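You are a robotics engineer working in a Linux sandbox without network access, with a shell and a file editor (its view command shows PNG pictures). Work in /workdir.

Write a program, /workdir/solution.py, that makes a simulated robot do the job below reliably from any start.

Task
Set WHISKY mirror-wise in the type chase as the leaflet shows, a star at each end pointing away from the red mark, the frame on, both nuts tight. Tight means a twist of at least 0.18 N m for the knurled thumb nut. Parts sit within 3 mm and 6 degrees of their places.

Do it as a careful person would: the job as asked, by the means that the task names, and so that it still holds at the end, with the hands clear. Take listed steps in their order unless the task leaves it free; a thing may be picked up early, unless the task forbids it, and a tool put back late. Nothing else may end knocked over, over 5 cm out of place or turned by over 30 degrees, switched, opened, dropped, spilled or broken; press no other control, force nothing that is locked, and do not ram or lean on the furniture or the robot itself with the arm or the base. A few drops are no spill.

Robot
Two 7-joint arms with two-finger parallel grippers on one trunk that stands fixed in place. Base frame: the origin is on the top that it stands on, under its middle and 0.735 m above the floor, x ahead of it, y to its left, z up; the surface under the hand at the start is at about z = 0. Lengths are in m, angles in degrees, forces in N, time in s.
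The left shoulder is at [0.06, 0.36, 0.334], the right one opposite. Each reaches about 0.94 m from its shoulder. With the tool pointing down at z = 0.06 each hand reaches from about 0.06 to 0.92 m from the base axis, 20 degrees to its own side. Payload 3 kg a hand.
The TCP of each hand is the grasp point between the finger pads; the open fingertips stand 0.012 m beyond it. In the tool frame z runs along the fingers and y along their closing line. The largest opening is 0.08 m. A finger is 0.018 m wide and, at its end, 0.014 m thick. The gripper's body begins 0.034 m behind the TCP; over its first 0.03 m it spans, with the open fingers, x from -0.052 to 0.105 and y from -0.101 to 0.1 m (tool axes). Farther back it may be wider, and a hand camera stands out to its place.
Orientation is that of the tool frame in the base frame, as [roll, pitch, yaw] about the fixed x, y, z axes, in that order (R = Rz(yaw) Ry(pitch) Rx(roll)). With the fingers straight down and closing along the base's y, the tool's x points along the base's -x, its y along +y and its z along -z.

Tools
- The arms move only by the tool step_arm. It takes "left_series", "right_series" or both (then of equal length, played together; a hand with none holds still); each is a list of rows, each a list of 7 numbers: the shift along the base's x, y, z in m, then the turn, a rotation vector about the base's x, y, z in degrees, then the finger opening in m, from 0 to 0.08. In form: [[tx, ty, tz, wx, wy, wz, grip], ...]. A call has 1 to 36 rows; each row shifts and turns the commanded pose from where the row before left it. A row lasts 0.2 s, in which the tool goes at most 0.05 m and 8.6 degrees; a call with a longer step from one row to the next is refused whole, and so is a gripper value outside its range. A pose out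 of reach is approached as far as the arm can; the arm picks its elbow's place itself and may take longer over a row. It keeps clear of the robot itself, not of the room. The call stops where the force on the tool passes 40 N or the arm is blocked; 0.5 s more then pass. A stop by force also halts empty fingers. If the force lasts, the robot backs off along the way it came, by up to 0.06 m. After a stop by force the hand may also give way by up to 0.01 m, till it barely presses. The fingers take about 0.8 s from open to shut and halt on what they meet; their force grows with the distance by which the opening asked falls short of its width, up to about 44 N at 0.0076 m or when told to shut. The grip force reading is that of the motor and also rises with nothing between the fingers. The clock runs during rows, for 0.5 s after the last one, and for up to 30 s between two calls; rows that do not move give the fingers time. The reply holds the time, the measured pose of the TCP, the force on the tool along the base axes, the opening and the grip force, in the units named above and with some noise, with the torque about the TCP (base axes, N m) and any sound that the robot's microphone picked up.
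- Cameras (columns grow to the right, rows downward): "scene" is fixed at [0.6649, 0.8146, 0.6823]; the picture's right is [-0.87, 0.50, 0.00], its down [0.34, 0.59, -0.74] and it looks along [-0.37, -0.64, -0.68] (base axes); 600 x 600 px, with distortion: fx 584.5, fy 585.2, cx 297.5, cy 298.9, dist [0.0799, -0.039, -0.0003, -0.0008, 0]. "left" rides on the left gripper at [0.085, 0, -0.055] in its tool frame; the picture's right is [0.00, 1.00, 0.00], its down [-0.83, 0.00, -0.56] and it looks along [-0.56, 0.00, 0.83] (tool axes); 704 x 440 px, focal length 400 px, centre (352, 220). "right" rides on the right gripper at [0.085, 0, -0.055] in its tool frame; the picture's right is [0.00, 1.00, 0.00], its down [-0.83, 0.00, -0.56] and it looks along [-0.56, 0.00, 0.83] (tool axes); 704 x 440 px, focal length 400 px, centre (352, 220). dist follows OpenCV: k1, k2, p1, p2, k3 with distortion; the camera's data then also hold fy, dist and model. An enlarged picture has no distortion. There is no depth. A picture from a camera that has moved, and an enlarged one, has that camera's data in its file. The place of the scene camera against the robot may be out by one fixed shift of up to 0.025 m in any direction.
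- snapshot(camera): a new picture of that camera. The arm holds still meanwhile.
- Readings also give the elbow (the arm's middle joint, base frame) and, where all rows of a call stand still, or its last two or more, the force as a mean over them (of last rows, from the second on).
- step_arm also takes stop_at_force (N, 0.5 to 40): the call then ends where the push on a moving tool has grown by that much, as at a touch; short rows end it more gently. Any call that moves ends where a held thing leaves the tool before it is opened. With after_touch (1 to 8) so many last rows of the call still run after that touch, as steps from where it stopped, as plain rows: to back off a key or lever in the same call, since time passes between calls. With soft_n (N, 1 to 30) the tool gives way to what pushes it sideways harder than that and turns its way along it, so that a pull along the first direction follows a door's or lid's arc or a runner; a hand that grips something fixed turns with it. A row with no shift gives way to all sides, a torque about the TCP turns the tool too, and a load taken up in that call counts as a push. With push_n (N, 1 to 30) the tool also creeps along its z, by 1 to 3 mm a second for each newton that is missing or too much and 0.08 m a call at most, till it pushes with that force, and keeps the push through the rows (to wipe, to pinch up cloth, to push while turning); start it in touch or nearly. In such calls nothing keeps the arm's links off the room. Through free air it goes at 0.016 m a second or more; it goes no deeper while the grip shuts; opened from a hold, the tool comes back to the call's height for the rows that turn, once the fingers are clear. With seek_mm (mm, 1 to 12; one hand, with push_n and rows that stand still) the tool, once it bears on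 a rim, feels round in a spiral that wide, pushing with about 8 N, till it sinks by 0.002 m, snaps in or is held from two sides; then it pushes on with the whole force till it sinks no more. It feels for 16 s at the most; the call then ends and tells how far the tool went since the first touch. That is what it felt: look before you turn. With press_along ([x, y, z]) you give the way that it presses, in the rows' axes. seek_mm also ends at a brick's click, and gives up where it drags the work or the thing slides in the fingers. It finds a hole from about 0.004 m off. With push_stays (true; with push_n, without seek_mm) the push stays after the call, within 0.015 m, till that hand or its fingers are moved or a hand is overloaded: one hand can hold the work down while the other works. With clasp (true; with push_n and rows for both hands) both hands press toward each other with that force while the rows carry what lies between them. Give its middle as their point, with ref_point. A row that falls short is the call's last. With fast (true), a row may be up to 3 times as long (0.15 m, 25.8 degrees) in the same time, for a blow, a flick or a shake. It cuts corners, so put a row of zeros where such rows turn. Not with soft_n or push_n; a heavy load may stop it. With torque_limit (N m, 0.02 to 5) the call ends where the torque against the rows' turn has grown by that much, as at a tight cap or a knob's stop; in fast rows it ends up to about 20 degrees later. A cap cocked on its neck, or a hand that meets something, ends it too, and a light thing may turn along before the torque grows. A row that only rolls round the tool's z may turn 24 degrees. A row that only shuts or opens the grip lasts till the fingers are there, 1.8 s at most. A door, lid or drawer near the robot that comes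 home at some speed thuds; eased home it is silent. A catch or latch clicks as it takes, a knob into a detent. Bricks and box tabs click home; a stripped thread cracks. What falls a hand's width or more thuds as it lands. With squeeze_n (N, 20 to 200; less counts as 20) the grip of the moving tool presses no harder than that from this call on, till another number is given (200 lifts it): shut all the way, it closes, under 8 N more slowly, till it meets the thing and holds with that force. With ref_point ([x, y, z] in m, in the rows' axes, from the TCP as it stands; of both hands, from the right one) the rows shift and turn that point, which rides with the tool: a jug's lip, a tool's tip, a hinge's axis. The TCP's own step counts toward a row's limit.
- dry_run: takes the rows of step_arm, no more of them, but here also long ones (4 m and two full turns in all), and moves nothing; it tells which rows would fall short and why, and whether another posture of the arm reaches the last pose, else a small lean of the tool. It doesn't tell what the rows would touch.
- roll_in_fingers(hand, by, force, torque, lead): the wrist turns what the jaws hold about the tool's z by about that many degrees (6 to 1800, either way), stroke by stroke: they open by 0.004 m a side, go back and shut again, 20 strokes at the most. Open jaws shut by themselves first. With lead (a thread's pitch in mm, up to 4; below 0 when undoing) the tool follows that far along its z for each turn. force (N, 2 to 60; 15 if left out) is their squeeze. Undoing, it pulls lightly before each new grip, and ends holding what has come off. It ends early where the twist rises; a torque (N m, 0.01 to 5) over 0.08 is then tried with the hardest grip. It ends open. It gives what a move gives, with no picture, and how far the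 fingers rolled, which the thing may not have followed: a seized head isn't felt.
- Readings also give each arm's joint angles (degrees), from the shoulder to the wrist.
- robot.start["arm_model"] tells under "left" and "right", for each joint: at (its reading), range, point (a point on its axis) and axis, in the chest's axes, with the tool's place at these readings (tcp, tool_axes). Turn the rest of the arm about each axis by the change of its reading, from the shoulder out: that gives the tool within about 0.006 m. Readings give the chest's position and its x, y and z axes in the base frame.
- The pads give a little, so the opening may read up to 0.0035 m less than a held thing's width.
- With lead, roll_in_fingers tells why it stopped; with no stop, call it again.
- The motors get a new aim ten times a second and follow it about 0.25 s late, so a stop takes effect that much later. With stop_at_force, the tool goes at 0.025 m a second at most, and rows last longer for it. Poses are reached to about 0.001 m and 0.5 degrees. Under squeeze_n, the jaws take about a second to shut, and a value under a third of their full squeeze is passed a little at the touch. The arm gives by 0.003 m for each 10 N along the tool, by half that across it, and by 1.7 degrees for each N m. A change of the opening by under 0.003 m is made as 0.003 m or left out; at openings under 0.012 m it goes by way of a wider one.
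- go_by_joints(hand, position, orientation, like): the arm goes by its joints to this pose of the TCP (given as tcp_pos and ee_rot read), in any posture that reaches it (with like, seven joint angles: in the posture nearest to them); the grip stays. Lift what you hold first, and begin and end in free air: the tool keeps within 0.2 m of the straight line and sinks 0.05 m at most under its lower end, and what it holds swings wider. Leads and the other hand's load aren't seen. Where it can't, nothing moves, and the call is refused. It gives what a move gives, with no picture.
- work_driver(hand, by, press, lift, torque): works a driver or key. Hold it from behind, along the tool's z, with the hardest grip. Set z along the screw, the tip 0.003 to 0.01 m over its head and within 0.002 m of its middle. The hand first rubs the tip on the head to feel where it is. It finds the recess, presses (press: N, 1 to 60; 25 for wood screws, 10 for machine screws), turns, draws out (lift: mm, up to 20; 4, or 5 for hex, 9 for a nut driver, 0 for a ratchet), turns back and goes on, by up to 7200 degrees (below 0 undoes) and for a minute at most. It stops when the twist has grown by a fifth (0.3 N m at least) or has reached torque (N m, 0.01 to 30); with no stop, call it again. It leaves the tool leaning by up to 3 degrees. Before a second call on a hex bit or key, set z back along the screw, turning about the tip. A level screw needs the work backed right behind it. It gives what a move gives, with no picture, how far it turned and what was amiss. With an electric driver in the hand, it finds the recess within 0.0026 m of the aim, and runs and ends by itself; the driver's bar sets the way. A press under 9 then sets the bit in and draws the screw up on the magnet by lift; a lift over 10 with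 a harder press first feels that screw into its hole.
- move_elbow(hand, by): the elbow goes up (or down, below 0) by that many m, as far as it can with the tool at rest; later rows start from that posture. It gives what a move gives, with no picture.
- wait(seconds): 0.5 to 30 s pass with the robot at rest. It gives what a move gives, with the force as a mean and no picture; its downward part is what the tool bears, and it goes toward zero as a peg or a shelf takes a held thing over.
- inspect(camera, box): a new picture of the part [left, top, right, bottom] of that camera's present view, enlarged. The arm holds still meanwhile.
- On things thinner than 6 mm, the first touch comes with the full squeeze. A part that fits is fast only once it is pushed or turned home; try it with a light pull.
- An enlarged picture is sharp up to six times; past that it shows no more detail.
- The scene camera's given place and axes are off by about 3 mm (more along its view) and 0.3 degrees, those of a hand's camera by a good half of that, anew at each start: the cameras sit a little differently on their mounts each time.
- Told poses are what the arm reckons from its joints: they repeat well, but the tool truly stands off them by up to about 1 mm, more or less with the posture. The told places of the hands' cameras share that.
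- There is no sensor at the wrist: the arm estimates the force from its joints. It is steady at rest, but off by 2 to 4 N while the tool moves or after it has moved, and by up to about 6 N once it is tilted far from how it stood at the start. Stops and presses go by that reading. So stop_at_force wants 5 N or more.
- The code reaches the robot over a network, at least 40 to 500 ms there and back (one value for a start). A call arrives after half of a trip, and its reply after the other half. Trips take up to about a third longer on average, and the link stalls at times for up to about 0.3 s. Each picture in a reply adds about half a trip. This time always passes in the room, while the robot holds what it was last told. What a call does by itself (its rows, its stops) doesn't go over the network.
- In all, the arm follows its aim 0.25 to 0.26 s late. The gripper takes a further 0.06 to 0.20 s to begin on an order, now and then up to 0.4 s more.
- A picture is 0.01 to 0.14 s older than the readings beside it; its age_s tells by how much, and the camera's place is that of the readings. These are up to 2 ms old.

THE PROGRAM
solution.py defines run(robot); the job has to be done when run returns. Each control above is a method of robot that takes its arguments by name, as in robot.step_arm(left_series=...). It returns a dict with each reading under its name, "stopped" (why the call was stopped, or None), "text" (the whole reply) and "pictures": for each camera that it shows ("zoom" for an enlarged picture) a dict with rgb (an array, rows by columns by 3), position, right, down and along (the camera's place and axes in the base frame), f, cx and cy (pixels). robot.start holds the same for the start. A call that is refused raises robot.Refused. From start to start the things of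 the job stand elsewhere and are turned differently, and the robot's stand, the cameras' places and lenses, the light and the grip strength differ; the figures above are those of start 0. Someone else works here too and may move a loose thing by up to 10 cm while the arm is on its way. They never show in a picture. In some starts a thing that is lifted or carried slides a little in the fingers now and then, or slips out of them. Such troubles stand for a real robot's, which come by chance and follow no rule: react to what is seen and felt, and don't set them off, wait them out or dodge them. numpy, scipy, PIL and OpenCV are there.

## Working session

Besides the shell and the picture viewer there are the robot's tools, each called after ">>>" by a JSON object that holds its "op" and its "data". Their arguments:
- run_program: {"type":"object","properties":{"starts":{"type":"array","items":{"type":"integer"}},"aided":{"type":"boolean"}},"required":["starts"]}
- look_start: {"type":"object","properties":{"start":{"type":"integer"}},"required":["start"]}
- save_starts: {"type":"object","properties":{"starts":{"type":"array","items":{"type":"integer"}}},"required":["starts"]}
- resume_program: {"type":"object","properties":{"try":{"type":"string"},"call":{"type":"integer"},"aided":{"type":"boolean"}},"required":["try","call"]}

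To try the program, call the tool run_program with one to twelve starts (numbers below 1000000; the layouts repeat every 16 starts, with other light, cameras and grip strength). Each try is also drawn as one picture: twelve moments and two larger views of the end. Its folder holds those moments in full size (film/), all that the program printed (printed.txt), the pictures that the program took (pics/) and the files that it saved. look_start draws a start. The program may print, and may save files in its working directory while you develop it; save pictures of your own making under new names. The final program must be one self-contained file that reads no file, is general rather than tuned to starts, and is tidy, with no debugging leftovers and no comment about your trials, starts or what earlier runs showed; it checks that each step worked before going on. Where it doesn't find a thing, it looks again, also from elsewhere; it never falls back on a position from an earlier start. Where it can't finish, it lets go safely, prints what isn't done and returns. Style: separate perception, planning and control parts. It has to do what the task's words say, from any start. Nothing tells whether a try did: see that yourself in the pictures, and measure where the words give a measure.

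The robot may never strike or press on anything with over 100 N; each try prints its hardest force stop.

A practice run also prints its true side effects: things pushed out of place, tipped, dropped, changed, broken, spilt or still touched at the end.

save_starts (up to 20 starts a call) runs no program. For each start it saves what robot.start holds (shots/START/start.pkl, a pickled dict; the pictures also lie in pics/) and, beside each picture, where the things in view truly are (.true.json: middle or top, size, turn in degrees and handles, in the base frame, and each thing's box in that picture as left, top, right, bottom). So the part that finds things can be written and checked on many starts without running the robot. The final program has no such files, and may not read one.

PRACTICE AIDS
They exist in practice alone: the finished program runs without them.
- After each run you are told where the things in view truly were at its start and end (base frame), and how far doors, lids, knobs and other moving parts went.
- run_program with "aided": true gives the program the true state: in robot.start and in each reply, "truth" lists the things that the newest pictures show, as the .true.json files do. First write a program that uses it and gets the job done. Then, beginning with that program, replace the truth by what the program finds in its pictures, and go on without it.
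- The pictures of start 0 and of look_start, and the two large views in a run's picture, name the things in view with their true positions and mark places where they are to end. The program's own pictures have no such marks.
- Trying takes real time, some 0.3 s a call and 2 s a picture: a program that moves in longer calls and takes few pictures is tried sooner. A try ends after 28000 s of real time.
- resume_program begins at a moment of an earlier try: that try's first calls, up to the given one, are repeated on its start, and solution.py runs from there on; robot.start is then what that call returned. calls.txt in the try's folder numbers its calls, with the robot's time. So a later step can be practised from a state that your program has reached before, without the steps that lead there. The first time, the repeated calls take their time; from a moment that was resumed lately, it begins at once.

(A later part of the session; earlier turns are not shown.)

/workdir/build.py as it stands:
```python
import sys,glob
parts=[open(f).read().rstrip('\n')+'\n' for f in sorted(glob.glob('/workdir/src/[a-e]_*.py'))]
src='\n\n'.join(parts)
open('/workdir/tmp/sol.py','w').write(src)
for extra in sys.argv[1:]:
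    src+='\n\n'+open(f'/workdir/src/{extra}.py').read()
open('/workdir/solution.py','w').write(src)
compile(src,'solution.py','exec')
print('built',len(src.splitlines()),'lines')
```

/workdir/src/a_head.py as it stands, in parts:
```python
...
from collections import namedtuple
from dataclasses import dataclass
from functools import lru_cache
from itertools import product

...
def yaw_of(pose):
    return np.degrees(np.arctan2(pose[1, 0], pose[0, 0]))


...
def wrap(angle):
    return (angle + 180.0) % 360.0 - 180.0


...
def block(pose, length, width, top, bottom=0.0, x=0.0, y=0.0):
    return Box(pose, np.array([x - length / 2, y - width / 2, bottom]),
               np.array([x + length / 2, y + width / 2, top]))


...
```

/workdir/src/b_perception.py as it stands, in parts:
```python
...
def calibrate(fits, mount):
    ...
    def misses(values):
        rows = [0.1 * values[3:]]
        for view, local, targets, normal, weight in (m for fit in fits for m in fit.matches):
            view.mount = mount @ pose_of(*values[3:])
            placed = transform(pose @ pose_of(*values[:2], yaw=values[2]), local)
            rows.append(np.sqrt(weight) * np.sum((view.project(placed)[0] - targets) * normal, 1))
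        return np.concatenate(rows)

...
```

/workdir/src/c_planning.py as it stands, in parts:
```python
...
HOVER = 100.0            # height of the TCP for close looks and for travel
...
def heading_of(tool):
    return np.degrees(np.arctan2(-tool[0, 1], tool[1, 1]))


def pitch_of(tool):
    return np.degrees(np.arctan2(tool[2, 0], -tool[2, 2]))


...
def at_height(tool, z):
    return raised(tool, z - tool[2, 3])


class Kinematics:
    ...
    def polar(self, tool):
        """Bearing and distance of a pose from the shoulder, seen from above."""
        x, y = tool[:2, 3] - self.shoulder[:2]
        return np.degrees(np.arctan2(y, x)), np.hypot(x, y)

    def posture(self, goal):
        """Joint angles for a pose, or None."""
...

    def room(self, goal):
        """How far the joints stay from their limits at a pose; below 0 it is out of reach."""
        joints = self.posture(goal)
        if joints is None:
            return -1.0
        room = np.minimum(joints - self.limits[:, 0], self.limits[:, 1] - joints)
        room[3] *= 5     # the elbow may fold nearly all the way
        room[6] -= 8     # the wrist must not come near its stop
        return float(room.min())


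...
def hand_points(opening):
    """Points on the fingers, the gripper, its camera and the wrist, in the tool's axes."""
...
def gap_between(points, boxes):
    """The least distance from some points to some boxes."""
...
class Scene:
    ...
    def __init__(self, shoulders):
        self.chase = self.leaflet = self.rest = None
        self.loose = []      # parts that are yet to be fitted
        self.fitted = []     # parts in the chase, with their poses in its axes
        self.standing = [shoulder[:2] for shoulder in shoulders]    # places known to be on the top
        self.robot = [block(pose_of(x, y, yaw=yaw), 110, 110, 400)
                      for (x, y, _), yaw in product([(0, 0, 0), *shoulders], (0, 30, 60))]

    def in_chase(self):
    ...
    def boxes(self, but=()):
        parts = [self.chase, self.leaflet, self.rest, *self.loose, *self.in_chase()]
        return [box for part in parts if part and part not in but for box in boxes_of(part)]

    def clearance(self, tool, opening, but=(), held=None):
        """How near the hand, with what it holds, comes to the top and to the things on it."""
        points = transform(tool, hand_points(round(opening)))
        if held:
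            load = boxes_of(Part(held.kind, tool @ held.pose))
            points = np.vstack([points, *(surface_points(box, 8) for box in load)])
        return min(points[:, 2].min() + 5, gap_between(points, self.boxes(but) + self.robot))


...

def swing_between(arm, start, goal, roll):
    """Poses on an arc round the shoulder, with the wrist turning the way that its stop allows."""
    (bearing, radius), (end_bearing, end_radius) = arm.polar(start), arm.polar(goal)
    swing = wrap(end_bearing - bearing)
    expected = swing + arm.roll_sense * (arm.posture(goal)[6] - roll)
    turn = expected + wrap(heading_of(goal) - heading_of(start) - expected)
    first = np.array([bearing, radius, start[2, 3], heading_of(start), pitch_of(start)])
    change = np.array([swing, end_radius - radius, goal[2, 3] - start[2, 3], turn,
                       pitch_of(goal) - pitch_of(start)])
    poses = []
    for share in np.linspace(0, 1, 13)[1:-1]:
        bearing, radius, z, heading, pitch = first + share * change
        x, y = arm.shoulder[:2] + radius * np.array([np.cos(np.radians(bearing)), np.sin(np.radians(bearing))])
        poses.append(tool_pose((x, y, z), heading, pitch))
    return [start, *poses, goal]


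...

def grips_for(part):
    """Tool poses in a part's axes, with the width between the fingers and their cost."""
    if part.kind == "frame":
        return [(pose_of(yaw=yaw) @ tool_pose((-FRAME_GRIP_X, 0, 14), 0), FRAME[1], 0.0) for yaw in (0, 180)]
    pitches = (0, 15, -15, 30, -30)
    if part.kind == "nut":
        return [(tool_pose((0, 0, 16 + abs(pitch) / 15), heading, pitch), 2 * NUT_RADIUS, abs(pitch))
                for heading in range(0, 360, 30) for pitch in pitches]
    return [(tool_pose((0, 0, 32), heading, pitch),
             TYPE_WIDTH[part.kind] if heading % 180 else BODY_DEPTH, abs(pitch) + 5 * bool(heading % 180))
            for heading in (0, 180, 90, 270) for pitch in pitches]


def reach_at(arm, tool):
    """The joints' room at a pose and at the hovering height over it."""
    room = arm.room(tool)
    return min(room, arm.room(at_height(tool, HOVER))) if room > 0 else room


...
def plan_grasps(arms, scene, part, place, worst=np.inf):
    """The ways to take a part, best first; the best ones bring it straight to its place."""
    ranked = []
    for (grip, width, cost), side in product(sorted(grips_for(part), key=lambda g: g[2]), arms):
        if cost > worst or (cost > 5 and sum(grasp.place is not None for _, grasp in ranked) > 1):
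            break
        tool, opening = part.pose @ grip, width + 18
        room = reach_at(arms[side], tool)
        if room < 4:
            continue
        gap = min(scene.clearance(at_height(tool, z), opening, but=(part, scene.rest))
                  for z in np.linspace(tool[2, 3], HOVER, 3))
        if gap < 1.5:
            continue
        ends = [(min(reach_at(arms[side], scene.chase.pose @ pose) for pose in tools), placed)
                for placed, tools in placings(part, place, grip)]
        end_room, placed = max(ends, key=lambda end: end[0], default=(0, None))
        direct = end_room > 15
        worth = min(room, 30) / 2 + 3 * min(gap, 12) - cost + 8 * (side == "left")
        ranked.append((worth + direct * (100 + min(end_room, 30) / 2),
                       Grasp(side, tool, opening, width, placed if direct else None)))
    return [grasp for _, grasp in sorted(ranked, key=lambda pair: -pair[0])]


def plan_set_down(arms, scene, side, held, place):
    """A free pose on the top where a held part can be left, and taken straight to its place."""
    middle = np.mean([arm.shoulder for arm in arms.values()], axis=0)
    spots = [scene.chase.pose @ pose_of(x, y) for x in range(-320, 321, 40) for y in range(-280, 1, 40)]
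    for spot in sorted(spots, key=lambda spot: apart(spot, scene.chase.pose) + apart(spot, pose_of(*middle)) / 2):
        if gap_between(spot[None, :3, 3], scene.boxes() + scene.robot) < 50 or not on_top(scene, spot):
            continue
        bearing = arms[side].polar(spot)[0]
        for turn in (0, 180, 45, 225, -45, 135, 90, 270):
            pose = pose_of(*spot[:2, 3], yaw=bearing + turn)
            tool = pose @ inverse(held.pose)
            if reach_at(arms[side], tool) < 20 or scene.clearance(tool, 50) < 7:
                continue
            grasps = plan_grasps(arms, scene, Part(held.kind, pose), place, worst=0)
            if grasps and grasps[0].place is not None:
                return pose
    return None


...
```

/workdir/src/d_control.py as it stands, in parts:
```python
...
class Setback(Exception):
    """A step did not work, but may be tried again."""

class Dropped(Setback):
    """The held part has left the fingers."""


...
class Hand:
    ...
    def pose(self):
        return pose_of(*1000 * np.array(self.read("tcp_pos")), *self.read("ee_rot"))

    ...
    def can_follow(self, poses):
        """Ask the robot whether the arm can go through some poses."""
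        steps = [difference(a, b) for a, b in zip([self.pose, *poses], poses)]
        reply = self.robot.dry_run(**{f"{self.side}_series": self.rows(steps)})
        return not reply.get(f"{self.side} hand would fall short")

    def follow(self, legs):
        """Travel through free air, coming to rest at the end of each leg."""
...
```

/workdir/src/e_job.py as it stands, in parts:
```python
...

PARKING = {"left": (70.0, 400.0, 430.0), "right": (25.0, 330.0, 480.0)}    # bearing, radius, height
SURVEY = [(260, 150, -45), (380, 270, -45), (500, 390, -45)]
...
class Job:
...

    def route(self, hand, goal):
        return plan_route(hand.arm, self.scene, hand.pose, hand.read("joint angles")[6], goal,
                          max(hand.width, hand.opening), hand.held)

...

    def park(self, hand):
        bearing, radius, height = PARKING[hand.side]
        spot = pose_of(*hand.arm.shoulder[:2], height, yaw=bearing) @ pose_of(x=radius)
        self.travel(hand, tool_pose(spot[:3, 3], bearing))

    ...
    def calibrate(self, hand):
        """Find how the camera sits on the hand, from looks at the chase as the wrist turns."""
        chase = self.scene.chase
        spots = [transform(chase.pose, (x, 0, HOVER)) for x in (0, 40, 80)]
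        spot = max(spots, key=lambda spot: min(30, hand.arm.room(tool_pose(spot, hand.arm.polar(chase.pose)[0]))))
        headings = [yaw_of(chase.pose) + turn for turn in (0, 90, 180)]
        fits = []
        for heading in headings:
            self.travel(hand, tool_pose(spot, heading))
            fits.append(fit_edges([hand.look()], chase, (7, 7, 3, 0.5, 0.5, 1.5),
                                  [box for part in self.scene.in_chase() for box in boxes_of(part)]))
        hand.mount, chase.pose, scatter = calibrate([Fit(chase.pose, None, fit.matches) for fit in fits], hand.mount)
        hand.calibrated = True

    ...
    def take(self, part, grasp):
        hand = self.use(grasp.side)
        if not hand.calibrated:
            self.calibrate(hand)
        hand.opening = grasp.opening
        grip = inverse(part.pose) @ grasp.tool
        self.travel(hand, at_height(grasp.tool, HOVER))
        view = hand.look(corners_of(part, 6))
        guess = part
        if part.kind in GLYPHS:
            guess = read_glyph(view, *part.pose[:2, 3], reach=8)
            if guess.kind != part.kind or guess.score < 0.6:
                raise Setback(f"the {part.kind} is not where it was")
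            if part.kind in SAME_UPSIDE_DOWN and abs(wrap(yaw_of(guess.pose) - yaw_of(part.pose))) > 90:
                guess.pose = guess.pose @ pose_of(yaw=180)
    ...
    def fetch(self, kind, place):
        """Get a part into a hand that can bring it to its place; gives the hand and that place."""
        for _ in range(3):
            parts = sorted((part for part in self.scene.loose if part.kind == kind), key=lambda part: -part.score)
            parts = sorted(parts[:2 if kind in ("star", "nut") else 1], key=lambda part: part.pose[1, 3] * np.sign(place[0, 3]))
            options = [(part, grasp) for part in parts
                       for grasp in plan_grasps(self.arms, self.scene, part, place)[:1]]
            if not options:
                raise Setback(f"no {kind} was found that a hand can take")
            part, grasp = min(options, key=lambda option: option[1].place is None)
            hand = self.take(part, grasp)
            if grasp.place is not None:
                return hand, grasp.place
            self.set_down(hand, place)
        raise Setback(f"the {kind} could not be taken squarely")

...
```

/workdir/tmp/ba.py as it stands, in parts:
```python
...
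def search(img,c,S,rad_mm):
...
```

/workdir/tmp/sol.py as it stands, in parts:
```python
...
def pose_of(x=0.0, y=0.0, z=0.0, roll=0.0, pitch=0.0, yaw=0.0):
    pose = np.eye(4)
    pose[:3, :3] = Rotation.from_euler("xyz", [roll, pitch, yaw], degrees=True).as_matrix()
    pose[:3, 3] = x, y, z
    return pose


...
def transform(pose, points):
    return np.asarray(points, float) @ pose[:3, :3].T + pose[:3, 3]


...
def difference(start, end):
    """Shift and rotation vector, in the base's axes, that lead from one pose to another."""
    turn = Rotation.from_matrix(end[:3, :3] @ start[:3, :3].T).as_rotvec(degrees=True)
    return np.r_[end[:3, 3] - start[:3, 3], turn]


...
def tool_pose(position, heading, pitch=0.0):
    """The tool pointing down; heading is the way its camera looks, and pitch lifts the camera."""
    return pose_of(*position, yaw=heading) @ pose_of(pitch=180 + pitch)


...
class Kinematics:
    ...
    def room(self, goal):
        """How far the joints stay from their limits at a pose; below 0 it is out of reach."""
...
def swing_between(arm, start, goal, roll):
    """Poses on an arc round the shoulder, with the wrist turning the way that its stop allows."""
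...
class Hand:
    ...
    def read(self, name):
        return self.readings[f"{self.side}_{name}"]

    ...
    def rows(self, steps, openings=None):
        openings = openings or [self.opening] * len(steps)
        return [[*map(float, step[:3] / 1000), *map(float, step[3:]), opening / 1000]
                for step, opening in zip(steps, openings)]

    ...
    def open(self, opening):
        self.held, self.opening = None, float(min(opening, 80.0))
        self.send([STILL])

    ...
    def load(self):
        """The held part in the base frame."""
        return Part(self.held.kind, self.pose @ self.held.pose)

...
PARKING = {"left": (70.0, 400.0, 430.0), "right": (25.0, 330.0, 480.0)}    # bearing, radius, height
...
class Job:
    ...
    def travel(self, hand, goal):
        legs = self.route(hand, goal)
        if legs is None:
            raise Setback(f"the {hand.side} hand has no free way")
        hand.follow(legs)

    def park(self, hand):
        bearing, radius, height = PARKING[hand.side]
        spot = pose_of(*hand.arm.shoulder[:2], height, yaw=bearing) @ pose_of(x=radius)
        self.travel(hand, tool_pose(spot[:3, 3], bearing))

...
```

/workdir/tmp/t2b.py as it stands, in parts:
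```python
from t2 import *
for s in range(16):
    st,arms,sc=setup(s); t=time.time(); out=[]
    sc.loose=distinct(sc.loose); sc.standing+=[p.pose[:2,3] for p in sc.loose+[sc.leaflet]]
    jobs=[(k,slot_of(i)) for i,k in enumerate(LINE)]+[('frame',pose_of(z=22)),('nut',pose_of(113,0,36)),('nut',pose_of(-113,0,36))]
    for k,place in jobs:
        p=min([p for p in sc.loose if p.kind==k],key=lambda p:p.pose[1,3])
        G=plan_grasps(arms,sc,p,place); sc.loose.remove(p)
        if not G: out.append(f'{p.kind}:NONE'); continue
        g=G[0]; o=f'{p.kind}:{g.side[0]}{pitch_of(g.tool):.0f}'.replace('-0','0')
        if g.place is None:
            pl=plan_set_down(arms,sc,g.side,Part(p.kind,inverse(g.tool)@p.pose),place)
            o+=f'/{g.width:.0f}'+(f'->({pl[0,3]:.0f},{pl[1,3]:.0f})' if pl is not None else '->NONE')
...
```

```bash
cd /workdir && cat runs/011_start0/printed.txt | cut -c1-220 | head -32; wc -l src/*.py; python3 -c "
import pickle
st=pickle.load(open('shots/0/start.pkl','rb')); print(st['arm_model']['right']['range'])"
```

```text
#1 3s r follow<travel<park n13 [ 358.6 -220.6  479.5] h25.1 p0.1 F[0.3, -0.6, -0.9] Tz-0.05 w80.1 q[31, -41, -4, 134, -3, 87, 3]  
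#2 7s l follow<travel<survey n16 [287.8 121.9 357.5] h-44.9 p33.8 F[1.4, -1.3, 0.2] Tz0.02 w80.1 q[5, -22, 37, 131, 8, 100, -10]  
#3 view 0 survey<do<run f400
#4 9s l follow<travel<survey n8 [408.2 241.9 356. ] h-44.8 p34.2 F[0.9, -1.1, 1.4] Tz0.11 w80.1 q[-4, -13, 27, 126, -7, 97, -23]  
#5 view 1 survey<do<run f400
#6 12s l follow<travel<survey n8 [527.9 362.3 357.7] h-45.3 p34.2 F[-0.2, -1.1, 1.7] Tz0.03 w80.1 q[-11, 2, 20, 112, -20, 95, -33]  
#7 view 2 survey<do<run f400
#8 14s l follow<travel<survey n8 [440.6 209.9 394.4] h-44.8 p-0.2 F[0.5, -0.8, 1.0] Tz0.0 w80.1 q[-4, -29, 22, 136, 11, 71, -33]  
#9 view 3 survey<do<run f400
   seen chase 0.87 [ 391.59  243.67    0.     -0.     -0.   -135.12] truth 0.5 -0.4 0.0 yaw -0.1 tilt 0
   seen leaflet 1.00 [ 538.16  112.87    0.      0.      0.   -141.39] truth -3.2 0.1 0.0 yaw 0.6 tilt 0
   seen star 0.93 [ 422.27  411.97    0.      0.      0.   -150.  ] truth 0.6 -0.3 0.0 yaw -1.0 tilt 0
   seen W 0.92 [304.08 303.51   0.     0.     0.   180.  ] truth 0.9 1.5 0.0 yaw 0.0 tilt 0
   seen star 0.92 [215.35 295.43   0.     0.     0.   -72.  ] truth 0.3 -0.8 0.0 yaw -1.0 tilt 0
   seen H 0.92 [255.35 219.43   0.     0.     0.   144.  ] truth 0.2 0.9 0.0 yaw 2.0 tilt 0
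   seen I 0.92 [388.27 352.97   0.     0.     0.   114.  ] truth 0.1 0.2 0.0 yaw -2.0 tilt 0
   seen S 0.91 [275.27 394.97   0.     0.     0.    84.  ] truth 0.1 -0.7 0.0 yaw 1.0 tilt 0
   seen Y 0.91 [116.35 185.43   0.     0.     0.   132.  ] 
   seen K 0.91 [464.08 442.51   0.     0.     0.   120.  ] truth -0.5 0.2 0.0 yaw -1.0 tilt 0
   seen I 0.85 [443.35 418.43   0.     0.     0.    30.  ] truth -34.5 78.4 0.0 yaw -86.0 tilt 0
   seen nut 0.60 [207.38 157.73   0.    -0.     0.    -0.  ] truth -3.5 1.0 0.0 yaw -80.0 tilt 0
   seen nut 0.58 [474.83 456.7   -0.     0.     0.    -0.  ] truth 337.4 -210.4 -0.0 yaw -80.0 tilt 0
   seen nut 0.53 [235.78 203.66   0.    -0.     0.    -0.  ] truth 46.7 -19.0 0.0 yaw -80.0 tilt 0
   seen nut 0.52 [318.9  320.92   0.    -0.     0.     0.  ] truth 176.6 -80.5 0.0 yaw -80.0 tilt 0
   seen nut 0.48 [287.78 313.3   -0.    -0.    -0.     0.  ] truth 163.7 -51.1 -0.0 yaw -80.0 tilt 0
   seen nut 0.46 [314.08  39.86   0.    -0.    -0.    -0.  ] truth 0.4 1.1 0.0 yaw 155.0 tilt 0
   seen frame 0.64 [492.71 205.41  14.    -0.     0.    45.65] truth -0.1 -0.5 0.0 yaw 0.6 tilt 0
#10 29s l follow<travel<park n22 [196.5 735.2 429.6] h69.7 p0.0 F[-0.1, 0.8, -0.8] Tz-0.11 w80.1 q[-55, -30, -12, 133, -6, 76, 6]  
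#11 36s r follow<travel<calibrate n30 [391.8 243.8 100.6] h-135.3 p0.3 F[1.5, -1.2, -0.2] Tz0.06 w80.1 q[57, 41, 5, 94, -5, 45, -161]  
#12 view 4 calibrate<take<fetch f400
   fit0 chase calibrate<take<fetch move [-0.86 -0.86 -1.87 -0.54 -0.33 -0.56] support [0.62 0.72 0.73 0.7  0.82 0.82] truth -0.3 -1.2 -1.9 yaw -0.7 tilt 0
#14 45s r follow<travel<calibrate n39 [392.  243.7 100.6] h-44.7 p-0.2 F[-0.8, 0.2, 0.7] Tz0.12 w80.1 q[96, 51, -42, 91, 40, 54, 84]  
  166 src/a_head.py
  483 src/b_perception.py
  271 src/c_planning.py
  140 src/d_control.py
   87 src/dev.py
  201 src/e_job.py
 1348 total
[[-164.0, 164.0], [-99.0, 99.0], [-164.0, 164.0], [6.0, 174.0], [-164.0, 164.0], [-33.0, 179.0], [-209.0, 119.0]]
```

```bash
cd /workdir && cat > src/x1.py <<'E'
def experiment(robot):
    job=Job(robot); L,R=job.hands['left'],job.hands['right']
    job.park(R); first=True
    for bearing in (40,70,100):
        PARKING['left']=(bearing,400,430); job.park(L)
        job.travel(R,tool_pose((300,150,150),60))
        for ang in (-110,-80,-50,-20,10,30):
            out=[]
            for z in (32,100):
                for rel in (0,90,-90,180):
                    # rel=0: camera looks toward the left base (camera away from it)
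                    heading=ang+180+rel
                    P=[tool_pose(transform(pose_of(60,360,z,yaw=ang),(d,0,0)),heading) for d in range(260,100,-6)]
                    if R.arm.room(P[10])<10: out.append('  - '); continue
                    arc=swing_between(R.arm,R.pose,P[0],R.read('joint angles')[6])[2::2]
                    P=arc+P[1:]
                    steps=[difference(a,b) for a,b in zip([R.pose,*P],P)]
                    rep=robot.dry_run(right_series=R.rows(steps))
                    v=rep.get('right hand would fall short')
                    if v and first: print({k:w for k,w in rep.items() if k not in('truth','pictures')}); first=False
                    out.append(str(v)[:70] if v else 'ok')
            print(bearing,ang,out)
E
python3 build.py dev x1
```

```text
built 1382 lines
```

>>> {"op": "run_program", "data": {"starts": [0]}}

```text
start 0: the program ran to its end; ended at 12 s after 29 calls; force stops 0; side effects: none; picture: runs/012_start0/film.png
truly, at the start (base frame, m): steel type chase middle [0.4, 0.236, 0.022], turned -135.0 degrees; brass star type middle [0.216, 0.296, 0.019], turned -71.0 degrees; brass letter k type middle [0.464, 0.443, 0.019], turned 121.0 degrees; brass letter s type middle [0.276, 0.395, 0.019], turned -97.0 degrees; brass letter i type middle [0.388, 0.353, 0.019], turned -64.0 degrees; brass letter h type middle [0.256, 0.22, 0.019], turned 142.0 degrees; brass letter w type middle [0.305, 0.305, 0.019], turned 180.0 degrees; brass star type middle [0.423, 0.412, 0.019], turned -149.0 degrees; orange clamp frame middle [0.493, 0.205, 0.018], turned -135.0 degrees; knurled thumb nut middle [0.314, 0.041, 0.007], turned -155.0 degrees; knurled thumb nut middle [0.209, 0.161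, 0.007], turned 80.0 degrees; strap stamp leaflet middle [0.595, 0.035, 0.133], turned -142.0 degrees; frame rest middle [0.493, 0.205, 0.007], turned -135.0 degrees
truly, at the end (base frame, m): steel type chase middle [0.4, 0.236, 0.022], turned -135.0 degrees; brass star type middle [0.216, 0.296, 0.019], turned -71.0 degrees; brass letter y type middle [0.117, 0.186, 0.019], turned 133.0 degrees; brass letter k type middle [0.464, 0.443, 0.019], turned 121.0 degrees; brass letter s type middle [0.276, 0.395, 0.019], turned -97.0 degrees; brass letter i type middle [0.388, 0.353, 0.019], turned -64.0 degrees; brass letter h type middle [0.256, 0.22, 0.019], turned 142.0 degrees; brass letter w type middle [0.305, 0.305, 0.019], turned 180.0 degrees; brass star type middle [0.423, 0.412, 0.019], turned -149.0 degrees; orange clamp frame middle [0.493, 0.205, 0.018], turned -135.0 degrees; knurled thumb nut middle [0.314, 0.041, 0.007], turned -155.0 degrees; knurled thumb nut middle [0.209, 0.161, 0.007], turned 80.0 degrees; frame rest middle [0.493, 0.205, 0.007], turned -135.0 degrees; strap stamp leaflet middle [0.595, 0.035, 0.133], turned -142.0 degrees
, 19, 20, 21, 22, 23', '  - ', 'row 6, 7, 8, 9, 10, 11, 12, 13, 14, 15, 16, 17, 18, 19, 20, 21, 22, 23', 'row 6, 7, 8, 9, 10, 11, 12, 13, 14, 15, 16, 25, 26, 27, 28, 29, 30, 31', 'row 6, 7, 8, 9, 10, 11, 12, 13, 14, 15, 16, 17, 18, 19, 20, 21, 22, 23', '  - ', 'row 6, 7, 8, 9, 10, 11, 12, 13, 14, 15, 16, 17, 18, 19, 20, 21, 22, 23']
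40 -80 ['row 24, 25, 26, 27, 28, 29, 30, 31, 32 (row 24: the arm would meet the', 'row 16, 17, 18, 19, 20, 21, 22, 23, 24, 25, 26, 27, 28, 29, 30, 31, 32', 'row 16, 17, 18, 19, 20, 21, 22, 23, 24, 25, 26, 27, 28, 29, 30, 31, 32', '  - ', 'row 20, 21, 22, 23, 24, 25, 26, 27, 28, 29, 30, 31, 32 (row 20: the ar', 'row 16, 17, 18, 19, 20, 21, 22, 23, 24, 25, 26, 27, 28, 29, 30, 31, 32', 'row 16, 17, 18, 19, 20, 21, 22, 23, 24, 25, 26, 27, 28, 29, 30, 31, 32', '  - ']
40 -50 ['row 22, 23, 24, 25, 26, 27, 28, 29, 30, 31, 32 (row 22: the arm would ', 'row 16, 17, 18, 19, 20, 21, 22, 23, 24, 25, 26, 27, 28, 29, 30, 31, 32', 'row 15, 16, 17, 18, 19, 20, 21, 22, 23, 24, 25, 26, 27, 28, 29, 30, 31', '  - ', 'row 18, 19, 20, 21, 22, 23, 24, 25, 26, 27, 28, 29, 30, 31, 32 (row 18', 'row 16, 17, 18, 19, 20, 21, 22, 23, 24, 25, 26, 27, 28, 29, 30, 31, 32', 'row 16, 17, 18, 19, 20, 21, 22, 23, 24, 25, 26, 27, 28, 29, 30, 31, 32', '  - ']
40 -20 ['row 24, 25, 26, 27, 28, 29, 30, 31, 32 (row 24: the arm would meet the', 'row 16, 17, 18, 19, 20, 21, 22, 23, 24, 25, 26, 27, 28, 29, 30, 31, 32', 'row 16, 17, 18, 19, 20, 21, 22, 23, 24, 25, 26, 27, 28, 29, 30, 31, 32', 'row 15, 16, 17, 18, 19, 20, 21, 22, 23, 24, 25, 26, 27, 28, 29, 30, 31', 'row 22, 23, 24, 25, 26, 27, 28, 29, 30, 31, 32 (row 22: the arm would ', 'row 16, 17, 18, 19, 20, 21, 22, 23, 24, 25, 26, 27, 28, 29, 30, 31, 32', 'row 16, 17, 18, 19, 20, 21, 22, 23, 24, 25, 26, 27, 28, 29, 30, 31, 32', 'row 16, 17, 18, 19, 20, 21, 22, 23, 24, 25, 26, 27, 28, 29, 30, 31, 32']
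Traceback (most recent call last):
  File "solution.py", line 1353, in run
    try: globals().get('experiment', _run)(_Robot(robot))
         ~~~~~~~~~~~~~~~~~~~~~~~~~~~~~~~~~^^^^^^^^^^^^^^^
  File "solution.py", line 1375, in experiment
    arc=swing_between(R.arm,R.pose,P[0],R.read('joint angles')[6])[2::2]
        ~~~~~~~~~~~~~^^^^^^^^^^^^^^^^^^^^^^^^^^^^^^^^^^^^^^^^^^^^^
  File "solution.py", line 819, in swing_between
    expected = swing + arm.roll_sense * (arm.posture(goal)[6] - roll)
                                         ~~~~~~~~~~~~~~~~~^^^
TypeError: 'NoneType' object is not subscriptable

real time 23 cpu 1
```

```bash
cd /workdir && head -c 1500 runs/012_start0/printed.txt | tail -c 1100; cat > src/x1.py <<'E'
import re
def experiment(robot):
    job=Job(robot); L,R=job.hands['left'],job.hands['right']
    job.park(R)
    for bearing in (40,70,110):
        PARKING['left']=(bearing,400,430); job.park(L)
        job.travel(R,tool_pose((300,150,150),60))
        for ang in (-80,-50,-20,15):
            out=[]
            for z in (32,100):
                for rel,pitch in ((0,0),(0,-15),(0,-30),(180,0),(180,15),(180,30),(90,0),(45,0)):
                    heading=ang+180+rel
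                    P=[tool_pose(transform(pose_of(60,360,z,yaw=ang),(d,0,0)),heading,pitch) for d in range(230,90,-5)]
                    if min(R.arm.room(P[0]),R.arm.room(P[15]))<3: out.append('-'); continue
                    arc=swing_between(R.arm,R.pose,P[0],R.read('joint angles')[6])[2::2]
                    P=arc+P[1:]
                    steps=[difference(a,b) for a,b in zip([R.pose,*P],P)]
                    rep=robot.dry_run(right_series=R.rows(steps))
                    v=rep.get('right hand would fall short')
                    m=v and re.search(r'\(row (\d+): ([^;)]*)',v)
                    out.append(f"{230-5*(int(m[1])-6)}{m[2][-5:]}" if v else 'ok')
                out.append('|')
            print('RES',bearing,ang,*out)
E
python3 build.py dev x1
```

```text
 None, 'text': "right hand would fall short: row 6, 7, 8, 9, 10, 11, 12, 13, 14, 15, 16, 17, 18, 24, 25, 26, 27, 28, 29, 30, 31, 32 (row 6: the arm would meet the robot's body; short by 0.047 m and 2.0 degrees; no clear posture reaches the last pose from here)", 'right hand would fall short': "row 6, 7, 8, 9, 10, 11, 12, 13, 14, 15, 16, 17, 18, 24, 25, 26, 27, 28, 29, 30, 31, 32 (row 6: the arm would meet the robot's body; short by 0.047 m and 2.0 degrees; no clear posture reaches the last pose from here)"}
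40 -110 ['row 6, 7, 8, 9, 10, 11, 12, 13, 14, 15, 16, 17, 18, 24, 25, 26, 27, 28', 'row 6, 7, 8, 9, 10, 11, 12, 13, 14, 15, 16, 17, 18, 19, 20, 21, 22, 23', '  - ', 'row 6, 7, 8, 9, 10, 11, 12, 13, 14, 15, 16, 17, 18, 19, 20, 21, 22, 23', 'row 6, 7, 8, 9, 10, 11, 12, 13, 14, 15, 16, 25, 26, 27, 28, 29, 30, 31', 'row 6, 7, 8, 9, 10, 11, 12, 13, 14, 15, 16, 17, 18, 19, 20, 21, 22, 23', '  - ', 'row 6, 7, 8, 9, 10, 11, 12, 13, 14, 15, 16, 17, 18, 19, 20, 21, 22, 23']
40 -80 ['row 24, 25, 26, 27, 28, 29, 30, 31, 32 (row 24: the arm would meet the', 'row 16, 17, 18, 19, 20, 21, 22, 23,built 1383 lines
```

>>> {"op": "run_program", "data": {"starts": [0], "aided": true}}

```text
start 0: the program ran to its end; ended at 29 s after 130 calls; force stops 0; side effects: none; picture: runs/013_start0/film.png
truly, at the start (base frame, m): steel type chase middle [0.4, 0.236, 0.022], turned -135.0 degrees; brass star type middle [0.216, 0.296, 0.019], turned -71.0 degrees; brass letter k type middle [0.464, 0.443, 0.019], turned 121.0 degrees; brass letter s type middle [0.276, 0.395, 0.019], turned -97.0 degrees; brass letter i type middle [0.388, 0.353, 0.019], turned -64.0 degrees; brass letter h type middle [0.256, 0.22, 0.019], turned 142.0 degrees; brass letter w type middle [0.305, 0.305, 0.019], turned 180.0 degrees; brass star type middle [0.423, 0.412, 0.019], turned -149.0 degrees; orange clamp frame middle [0.493, 0.205, 0.018], turned -135.0 degrees; knurled thumb nut middle [0.314, 0.041, 0.007], turned -155.0 degrees; knurled thumb nut middle [0.209, 0.161, 0.007], turned 80.0 degrees; strap stamp leaflet middle [0.595, 0.035, 0.133], turned -142.0 degrees; frame rest middle [0.493, 0.205, 0.007], turned -135.0 degrees
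truly, at the end (base frame, m): steel type chase middle [0.4, 0.236, 0.022], turned -135.0 degrees; brass star type middle [0.216, 0.296, 0.019], turned -71.0 degrees; brass letter y type middle [0.117, 0.186, 0.019], turned 133.0 degrees; brass letter k type middle [0.464, 0.443, 0.019], turned 121.0 degrees; brass letter s type middle [0.276, 0.395, 0.019], turned -97.0 degrees; brass letter i type middle [0.388, 0.353, 0.019], turned -64.0 degrees; brass letter h type middle [0.256, 0.22, 0.019], turned 142.0 degrees; brass letter w type middle [0.305, 0.305, 0.019], turned 180.0 degrees; brass star type middle [0.423, 0.412, 0.019], turned -149.0 degrees; orange clamp frame middle [0.493, 0.205, 0.018], turned -135.0 degrees; knurled thumb nut middle [0.314, 0.041, 0.007], turned -155.0 degrees; knurled thumb nut middle [0.209, 0.161, 0.007], turned 80.0 degrees; frame rest middle [0.493, 0.205, 0.007], turned -135.0 degrees; strap stamp leaflet middle [0.595, 0.035, 0.133], turned -142.0 degrees
#1 3s r follow<travel<park n13 [ 358.6 -220.6  479.5] h25.1 p0.1 F[0.3, -0.6, -0.9] Tz-0.05 w80.1 q[31, -41, -4, 134, -3, 87, 3]  
#2 6s l follow<travel<park n9 [365.5 616.9 430.5] h40.0 p0.0 F[0.7, -1.6, 0.3] Tz0.03 w80.1 q[-39, -29, -1, 133, 0, 76, 0]  
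#3 10s r follow<travel<experiment n18 [299.8 149.7 150.5] h59.8 p0.1 F[-0.2, 0.6, 0.5] Tz0.02 w80.1 q[50, 18, 15, 124, -8, 38, 10]  
RES 40 -80 155r arm - - 210 body - - 200 body 175 body | 180r arm 115r arm 105 body 195 body - 120r arm 200 body 180r arm |
RES 40 -50 165r arm 140 body 120 body - 190 body 160 body 200 body 175 body | 190r arm 125r arm 105 body - 150r arm 125r arm 200 body 190r arm |
RES 40 -20 150 body 140 body 120 body 210 body 185 body 160 body 200 body 170 body | 165r arm 120 body 105r arm 200 body 155r arm 125r arm 200 body 165r arm |
RES 40 15 - - - - - - - - | - - - - - - - - |
#45 16s l follow<travel<park n9 [197.6 735.6 429.4] h69.7 p0.2 F[-0.8, -0.4, 0.4] Tz0.02 w80.1 q[-54, -30, -13, 133, -6, 76, 6]  
#46 17s r follow<travel<experiment n3 [300.2 150.5 150.4] h60.3 p-0.4 F[-0.2, 0.3, 2.1] Tz0.09 w80.1 q[50, 18, 15, 124, -8, 38, 10]  
RES 70 -80 150 body - - 205 body - - 200 body 175 body | 165r arm 120 body 105 body 195 body - 120r arm 200 body 165r arm |
RES 70 -50 165r arm 140 body 120 body - 185 body 160 body 200 body 175 body | 190r arm 125r arm 105 body - 150r arm 120r arm 200 body 190r arm |
RES 70 -20 160r arm 140 body 120 body 210 body 185 body 160 body 200 body 170 body | 185r arm 120r arm 105 body 195 body 150r arm 125r arm 200 body 180r arm |
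RES 70 15 - - - - - - - - | - - - - - - - - |
#88 24s l follow<travel<park n11 [-77.1 735.9 430.2] h110.3 p-0.1 F[-0.7, 0.5, 0.7] Tz0.02 w80.1 q[-75, -34, -28, 132, -15, 78, 14]  
#89 25s r follow<travel<experiment n3 [299.7 149.9 149.4] h59.8 p0.1 F[-0.1, 0.6, 0.7] Tz0.12 w80.1 q[50, 18, 15, 124, -8, 38, 10]  
RES 110 -80 150 body - - 205 body - - 200 body 175 body | 150 body 115 body 105 body 195 body - 120r arm 200 body 165 body |
RES 110 -50 150r arm 140 body 120 body - 185 body 160 body 200 body 175 body | 175r arm 115r arm 105 body - 150r arm 120r arm 200 body 175r arm |
RES 110 -20 170r arm 135 body 120 body 210 body 185 body 160 body 200 body 170r arm | 190r arm 130r arm 105 body 195 body 150r arm 120r arm 200 body 190r arm |
RES 110 15 - - - - - - - - | - - - - - - - - |
real time 77 cpu 2
```

```bash
cd /workdir && grep RES runs/013_start0/printed.txt
```

```text
RES 40 -80 155r arm - - 210 body - - 200 body 175 body | 180r arm 115r arm 105 body 195 body - 120r arm 200 body 180r arm |
RES 40 -50 165r arm 140 body 120 body - 190 body 160 body 200 body 175 body | 190r arm 125r arm 105 body - 150r arm 125r arm 200 body 190r arm |
RES 40 -20 150 body 140 body 120 body 210 body 185 body 160 body 200 body 170 body | 165r arm 120 body 105r arm 200 body 155r arm 125r arm 200 body 165r arm |
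RES 40 15 - - - - - - - - | - - - - - - - - |
RES 70 -80 150 body - - 205 body - - 200 body 175 body | 165r arm 120 body 105 body 195 body - 120r arm 200 body 165r arm |
RES 70 -50 165r arm 140 body 120 body - 185 body 160 body 200 body 175 body | 190r arm 125r arm 105 body - 150r arm 120r arm 200 body 190r arm |
RES 70 -20 160r arm 140 body 120 body 210 body 185 body 160 body 200 body 170 body | 185r arm 120r arm 105 body 195 body 150r arm 125r arm 200 body 180r arm |
RES 70 15 - - - - - - - - | - - - - - - - - |
RES 110 -80 150 body - - 205 body - - 200 body 175 body | 150 body 115 body 105 body 195 body - 120r arm 200 body 165 body |
RES 110 -50 150r arm 140 body 120 body - 185 body 160 body 200 body 175 body | 175r arm 115r arm 105 body - 150r arm 120r arm 200 body 175r arm |
RES 110 -20 170r arm 135 body 120 body 210 body 185 body 160 body 200 body 170r arm | 190r arm 130r arm 105 body 195 body 150r arm 120r arm 200 body 190r arm |
RES 110 15 - - - - - - - - | - - - - - - - - |
```

```bash
cd /workdir && python3 - <<'E'
p='src/c_planning.py'; s=open(p).read()
s=s.replace('''        self.robot = [block(pose_of(x, y, yaw=yaw), 110, 110, 400)
                      for (x, y, _), yaw in product([(0, 0, 0), *shoulders], (0, 30, 60))]
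''','''        self.pillars = [(np.zeros(2), 70.0, 0.0)]    # the robot's own body: axis, radius, lower end
        self.pillars += [(shoulder[:2], *size) for shoulder in shoulders for size in ((100.0, 0.0), (135.0, 235.0))]
''')
s=s.replace('''        return min(points[:, 2].min() + 5, gap_between(points, self.boxes(but) + self.robot))
''','''        return min(points[:, 2].min() + 5, gap_between(points, self.boxes(but)))

    def body_gap(self, tool):
        """How near the hand comes to the robot's own body."""
        points = transform(tool, hand_points(80))
        return min(np.maximum(np.linalg.norm(points[:, :2] - axis, axis=1) - radius, low - points[:, 2]).min()
                   for axis, radius, low in self.pillars)
''')
a=s.index('def swing_between'); b=s.index('def grips_for')
s=s[:a]+'''def swing_between(arm, start, goal, roll, lead):
    """Poses on an arc round the shoulder, with the wrist turning the way that its stop allows.

    With a lead of 1 the wrist turns first, with -1 last, and with 0 all the way along.
    """
    (bearing, radius), (end_bearing, end_radius) = arm.polar(start), arm.polar(goal)
    swing = wrap(end_bearing - bearing)
    expected = swing + arm.roll_sense * (arm.posture(goal)[6] - roll)
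    turn = expected + wrap(heading_of(goal) - heading_of(start) - expected)
    first = np.array([bearing, radius, start[2, 3], heading_of(start), pitch_of(start)])
    change = np.array([swing, end_radius - radius, goal[2, 3] - start[2, 3], turn,
                       pitch_of(goal) - pitch_of(start)])
    poses = []
    for share in np.linspace(0, 1, 13)[1:-1]:
        shares = share + lead * min(share, 1 - share) * np.array([-1, -1, -1, 1, 1])
        bearing, radius, z, heading, pitch = first + shares * change
        spot = transform(pose_of(*arm.shoulder[:2], z, yaw=bearing), (radius, 0, 0))
        poses.append(tool_pose(spot, heading, pitch))
    return [start, *poses, goal]


def plan_routes(arm, scene, start, roll, goal, opening, held=None):
    """Ways from one pose to another that miss the things on the top; each is a list of legs."""
    allowed = min(12.0, *(scene.clearance(end, opening, held=held) - 1 for end in (start, goal)))
    for height, lead in product((HOVER - 5, 160, 240, 330), (0, 1, -1)):
        ends = [at_height(end, max(end[2, 3], height)) for end in (start, goal)]
        if arm.posture(ends[1]) is None:
            continue
        arc = swing_between(arm, *ends, roll, lead)
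        if all(arm.room(pose) > -0.5 for pose in arc[2:-1:2]) and all(
                scene.clearance(pose, opening, held=held) >= allowed for pose in arc):
            yield [[start, arc[0]], arc, [arc[-1], goal]]


'''+s[b:]
s=s.replace('''        if gap < 1.5:
            continue
''','''        body_gap = min(scene.body_gap(tool), scene.body_gap(at_height(tool, HOVER)))
        if gap < 1.5 or body_gap < -20:
            continue
''')
s=s.replace('''        ranked.append((worth + direct * (100 + min(end_room, 30) / 2),''','''        worth += min(body_gap, 20) - 150 * (body_gap < 0)
        ranked.append((worth + direct * (100 + min(end_room, 30) / 2),''')
s=s.replace('''        if cost > worst or (cost > 5 and sum(grasp.place is not None for _, grasp in ranked) > 1):''','''        if cost > worst or (cost > 5 and sum(worth > 150 for worth, _ in ranked) > 1):''')
s=s.replace("if gap_between(spot[None, :3, 3], scene.boxes() + scene.robot) < 50 or","if gap_between(spot[None, :3, 3], scene.boxes()) < 50 or")
s=s.replace("if reach_at(arms[side], tool) < 20 or scene.clearance(tool, 50) < 7:","if reach_at(arms[side], tool) < 20 or scene.clearance(tool, 50) < 7 or scene.body_gap(at_height(tool, HOVER)) < 20:")
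open(p,'w').write(s)

p='src/b_perception.py'; s=open(p).read()
s=s.replace("rows = [0.1 * values[3:]]","rows = [values[3:] * (0.3, 0.3, 0.3, 2.5, 2.5, 2.5)]")
open(p,'w').write(s)

p='src/e_job.py'; s=open(p).read()
s=s.replace('"left": (70.0, 400.0, 430.0)','"left": (50.0, 420.0, 450.0)')
a=s.index('    def route(self'); b=s.index('    def park(self')
s=s[:a]+'''    def travel(self, hand, goal, then=()):
        """Go to a pose by a free way, from which the arm can also go on to some further poses."""
        routes = plan_routes(hand.arm, self.scene, hand.pose, hand.read("joint angles")[6], goal,
                             max(hand.width, hand.opening), hand.held)
        for legs in islice(routes, 4):
            if hand.can_follow([pose for leg in legs for pose in leg[1:]] + list(then)):
                return hand.follow(legs)
        raise NoWay(f"the {hand.side} hand has no free way")

'''+s[b:]
s=s.replace('''        headings = [yaw_of(chase.pose) + turn for turn in (0, 90, 180)]
''','''        across = max((yaw_of(chase.pose) + 90, yaw_of(chase.pose) - 90),
                     key=lambda heading: min(hand.arm.roll_room(tool_pose(spot, heading + turn)) for turn in (-70, 0, 70)))
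        headings = [across + turn for turn in (-70, 0, 70)]
''')
s=s.replace("self.travel(hand, at_height(grasp.tool, HOVER))","self.travel(hand, at_height(grasp.tool, HOVER), then=[grasp.tool])")
s=s.replace('''            options = [(part, grasp) for part in parts
                       for grasp in plan_grasps(self.arms, self.scene, part, place)[:1]]
            if not options:
                raise Setback(f"no {kind} was found that a hand can take")
            part, grasp = min(options, key=lambda option: option[1].place is None)
            hand = self.take(part, grasp)
''','''            plans = [[(part, grasp) for grasp in plan_grasps(self.arms, self.scene, part, place)] for part in parts]
            plans = sorted(filter(None, plans), key=lambda plan: plan[0][1].place is None)
            for part, grasp in chain(*plans):
                with suppress(NoWay):
                    hand = self.take(part, grasp)
                    break
            else:
                raise Setback(f"no {kind} was found that a hand can take")
''')
open(p,'w').write(s)
p='src/a_head.py'; s=open(p).read()
s=s.replace("from itertools import product","from itertools import chain, islice, product").replace("from dataclasses","from contextlib import suppress\nfrom dataclasses")
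open(p,'w').write(s)
p='src/d_control.py'; s=open(p).read()
s=s.replace('''class Dropped(Setback):''','''class NoWay(Setback):
    """A hand cannot get to a pose; it has not moved."""


class Dropped(Setback):''')
open(p,'w').write(s)
p='src/c_planning.py'; s=open(p).read()
s=s.replace('''    def room(self, goal):''','''    def roll_room(self, goal):
        """How far the wrist's last joint stays from its stops at a pose."""
        joints = self.posture(goal)
        return -1.0 if joints is None else min(joints[6] - self.limits[6, 0], self.limits[6, 1] - joints[6])

    def room(self, goal):''')
open(p,'w').write(s)
E
python3 build.py dev && cd tmp && python3 t2b.py
```

```text
built 1380 lines
0 1.2 star:r30/23->(251,102) W:r0 H:r0 I:l0 S:r0 K:l0 Y:r-15 star:l0 frame:l0 nut:l0 nut:r0
1 1.1 star:r0 W:l0 H:r0 I:l0 S:l0 K:l0 Y:r15 star:l0 frame:l0 nut:l0 nut:l0
2 1.4 star:r0/23->(246,90) W:r0 H:r-30/24->(246,90) I:r0 S:r0 K:l0 Y:r0 star:l0 frame:l0 nut:l0 nut:l0
3 3.2 star:r0 W:l0 H:l0 I:l0 S:l0 K:l0 Y:r0/20->(260,130) star:l0 frame:l0 nut:r0 nut:l0
4 3.6 star:r0 W:l0 H:r-15/24->(276,305) I:r-15 S:r-15/17->(276,305) K:l0 Y:r-30/20->(246,278) star:l0 frame:l0 nut:l0 nut:r0/26->(267,135)
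5 1.3 star:r0 W:r0 H:r-15 I:l0 S:r0 K:l15/22->(348,319) Y:r0 star:r0 frame:l0 nut:l0 nut:l0
6 1.1 star:r0 W:r0 H:r0 I:l0 S:r0 K:l0 Y:l-15 star:l0 frame:l0 nut:l0 nut:l0
7 1.1 star:r0 W:l0 H:r0 I:l0 S:r0 K:l0 Y:r-30/20->(390,334) star:l0 frame:l0 nut:l0 nut:l0
8 1.5 star:r0 W:r0 H:l0/24->(179,30) I:l0 S:r0 K:r0 Y:r0 star:NONE frame:l0 nut:l0 nut:l0
9 1.5 star:r15/23->(182,140) W:r0 H:l0 I:r0 S:r0/17->(266,225) K:l0 Y:r-30/20->(295,253) star:l15 frame:l0 nut:l0 nut:l0
10 1.1 star:r0 W:r0 H:l0 I:r0 S:r0 K:l0 Y:r0 star:l15 frame:l0 nut:l0 nut:l0
11 1.5 star:r0 W:r-15 H:r-15 I:r0 S:r0 K:l0 Y:r-30/20->(321,263) star:l15 frame:l0 nut:l0 nut:l0
12 1.0 star:r0 W:r0 H:r0 I:r0 S:r-15 K:l0 Y:r0 star:l0 frame:l0 nut:r0 nut:r0
13 1.4 star:r0 W:l15 H:r0/24->(153,168) I:r0/14->(266,225) S:r0 K:l0 Y:r0 star:l0 frame:l0 nut:l0 nut:l0
14 1.1 star:r0 W:r-15 H:r0 I:r0 S:r0 K:l0 Y:r0 star:l0 frame:l0 nut:l0 nut:l0
15 1.0 star:r-15 W:r0 H:r0 I:r0 S:r0 K:l0 Y:r0 star:l0 frame:l0 nut:r0 nut:l0
```

>>> {"op": "run_program", "data": {"starts": [0], "aided": true}}

```text
start 0: the program ran to its end; ended at 199 s after 137 calls; force stops 0; side effects: stamp i is still touched; stamp h is still touched; picture: runs/014_start0/film.png
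truly, at the start (base frame, m): steel type chase middle [0.4, 0.236, 0.022], turned -135.0 degrees; brass star type middle [0.216, 0.296, 0.019], turned -71.0 degrees; brass letter k type middle [0.464, 0.443, 0.019], turned 121.0 degrees; brass letter s type middle [0.276, 0.395, 0.019], turned -97.0 degrees; brass letter i type middle [0.388, 0.353, 0.019], turned -64.0 degrees; brass letter h type middle [0.256, 0.22, 0.019], turned 142.0 degrees; brass letter w type middle [0.305, 0.305, 0.019], turned 180.0 degrees; brass star type middle [0.423, 0.412, 0.019], turned -149.0 degrees; orange clamp frame middle [0.493, 0.205, 0.018], turned -135.0 degrees; knurled thumb nut middle [0.314, 0.041, 0.007], turned -155.0 degrees; knurled thumb nut middle [0.209, 0.161, 0.007], turned 80.0 degrees; strap stamp leaflet middle [0.595, 0.035, 0.133], turned -142.0 degrees; frame rest middle [0.493, 0.205, 0.007], turned -135.0 degrees
truly, at the end (base frame, m): steel type chase middle [0.4, 0.236, 0.022], turned -135.0 degrees; brass star type middle [0.216, 0.296, 0.019], turned -71.0 degrees; brass letter y type middle [0.117, 0.186, 0.019], turned 133.0 degrees; brass letter k type middle [0.464, 0.443, 0.019], turned 121.0 degrees; brass letter s type middle [0.276, 0.395, 0.019], turned -97.0 degrees; brass letter i type middle [0.391, 0.243, 0.046], turned -136.0 degrees; brass letter h type middle [0.376, 0.229, 0.03], turned 45.0 degrees; brass letter w type middle [0.357, 0.21, 0.03], turned -135.0 degrees; brass star type middle [0.339, 0.191, 0.03], turned -135.0 degrees; orange clamp frame middle [0.493, 0.205, 0.018], turned -135.0 degrees; knurled thumb nut middle [0.314, 0.041, 0.007], turned -155.0 degrees; knurled thumb nut middle [0.209, 0.161,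 0.007], turned 80.0 degrees; frame rest middle [0.493, 0.205, 0.007], turned -135.0 degrees; strap stamp leaflet middle [0.595, 0.035, 0.133], turned -142.0 degrees
<fetch n10 [388.1 352.3  32. ] h-63.7 p-0.0 F[0.7, 1.1, 1.0] Tz-0.09 w37.8 q[5, 14, 0, 166, 10, 1, -70]  
#128 187s l settle<take<fetch n5 [388.1 352.4  32. ] h-63.7 p-0.0 F[0.7, 1.0, 1.0] Tz-0.08 w37.8 q[4, 14, 0, 166, 10, 1, -70]  
#129 188s l settle<take<fetch n5 [388.5 352.9  32. ] h-64.2 p0.0 F[0.6, -0.7, -0.1] Tz-0.11 w37.8 q[4, 14, 0, 166, 10, 1, -70]  
#130 190s l shut<take<fetch n2 [388.4 352.9  31.9] h-64.2 p0.0 F[0.4, -0.7, -0.1] Tz-0.1 w19.5 q[4, 14, 0, 166, 10, 1, -70]  
#131 view 31 take<fetch<set_type f848
   fit33 I measure_load<take<fetch move [ 0.11  0.08  0.7  -0.    0.47 -0.78] support [0.74 0.66 0.72 0.64 0.69 0.23] truth -0.3 0.2 0.7 yaw 0.0 tilt 0
#132 192s l lift<take<fetch n7 [387.9 353.1 100. ] h-64.2 p0.0 F[-1.0, 0.4, 0.2] Tz-0.04 w19.5 q[10, -4, -10, 169, -3, 16, -61] load@chase [ -74.2   -80.42   68.1     0.1    -0.   -109.01] 
#134 196s l follow<travel<set_type n13 [391.3 242.9 100. ] h-134.7 p-0.0 F[-1.0, 0.5, -0.6] Tz0.01 w19.5 q[23, -1, -4, 165, 0, 16, -115] load@chase [   0.72    0.62   68.1    -0.1    -0.   -179.51] 
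#135 view 32 set_type<do<run f400
   fit34 chase measure_chase<set_type<do move [-0.16  0.18 -0.1   0.   -0.    0.01] support [0.53 0.73 0.61 0.68 0.54 0.71] truth -0.0 -0.4 -0.1 yaw -0.2 tilt 0
#136 view 33 set_type<do<run f848
   fit35 I measure_load<set_type<do move [-0.09  0.76  0.95  0.    0.71 -0.83] support [0.8  0.72 0.83 0.69 0.73 0.23] truth -0.5 -0.4 1.0 yaw -0.5 tilt 0
#137 199s l feel_to<set_type<do n11 [390.4 242.7  58.6] h-135.2 p-0.1 F[-0.8, 1.1, 1.5] Tz0.02 w19.5 q[23, 8, -2, 164, 3, 8, -118] load@chase [  1.71  -0.05  26.7   -0.1    0.1  179.98] stopped in row 11 (left hand): the force on the tool changed by as much as was asked; the commanded pose now lies on the row's line, as far along as the tool got
Traceback (most recent call last):
  File "solution.py", line 1375, in run
    try: globals().get('experiment', _run)(_Robot(robot))
         ~~~~~~~~~~~~~~~~~~~~~~~~~~~~~~~~~^^^^^^^^^^^^^^^
  File "solution.py", line 1291, in run
    Job(robot).do()
    ~~~~~~~~~~~~~^^
  File "solution.py", line 1286, in do
    self.set_type(index)
    ~~~~~~~~~~~~~^^^^^^^
  File "solution.py", line 1269, in set_type
    raise Setback(f"the {kind} met something over the chase")
<run_path>.Setback: the I met something over the chase

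fitted star [75.25 -0.19 10.5  -0.    0.    0.08]
fitted W [48.76 -0.08 10.5  -0.   -0.    0.08]
fitted H [  22.16   -0.3    10.5     0.      0.   -179.84]
real time 170 cpu 16
```

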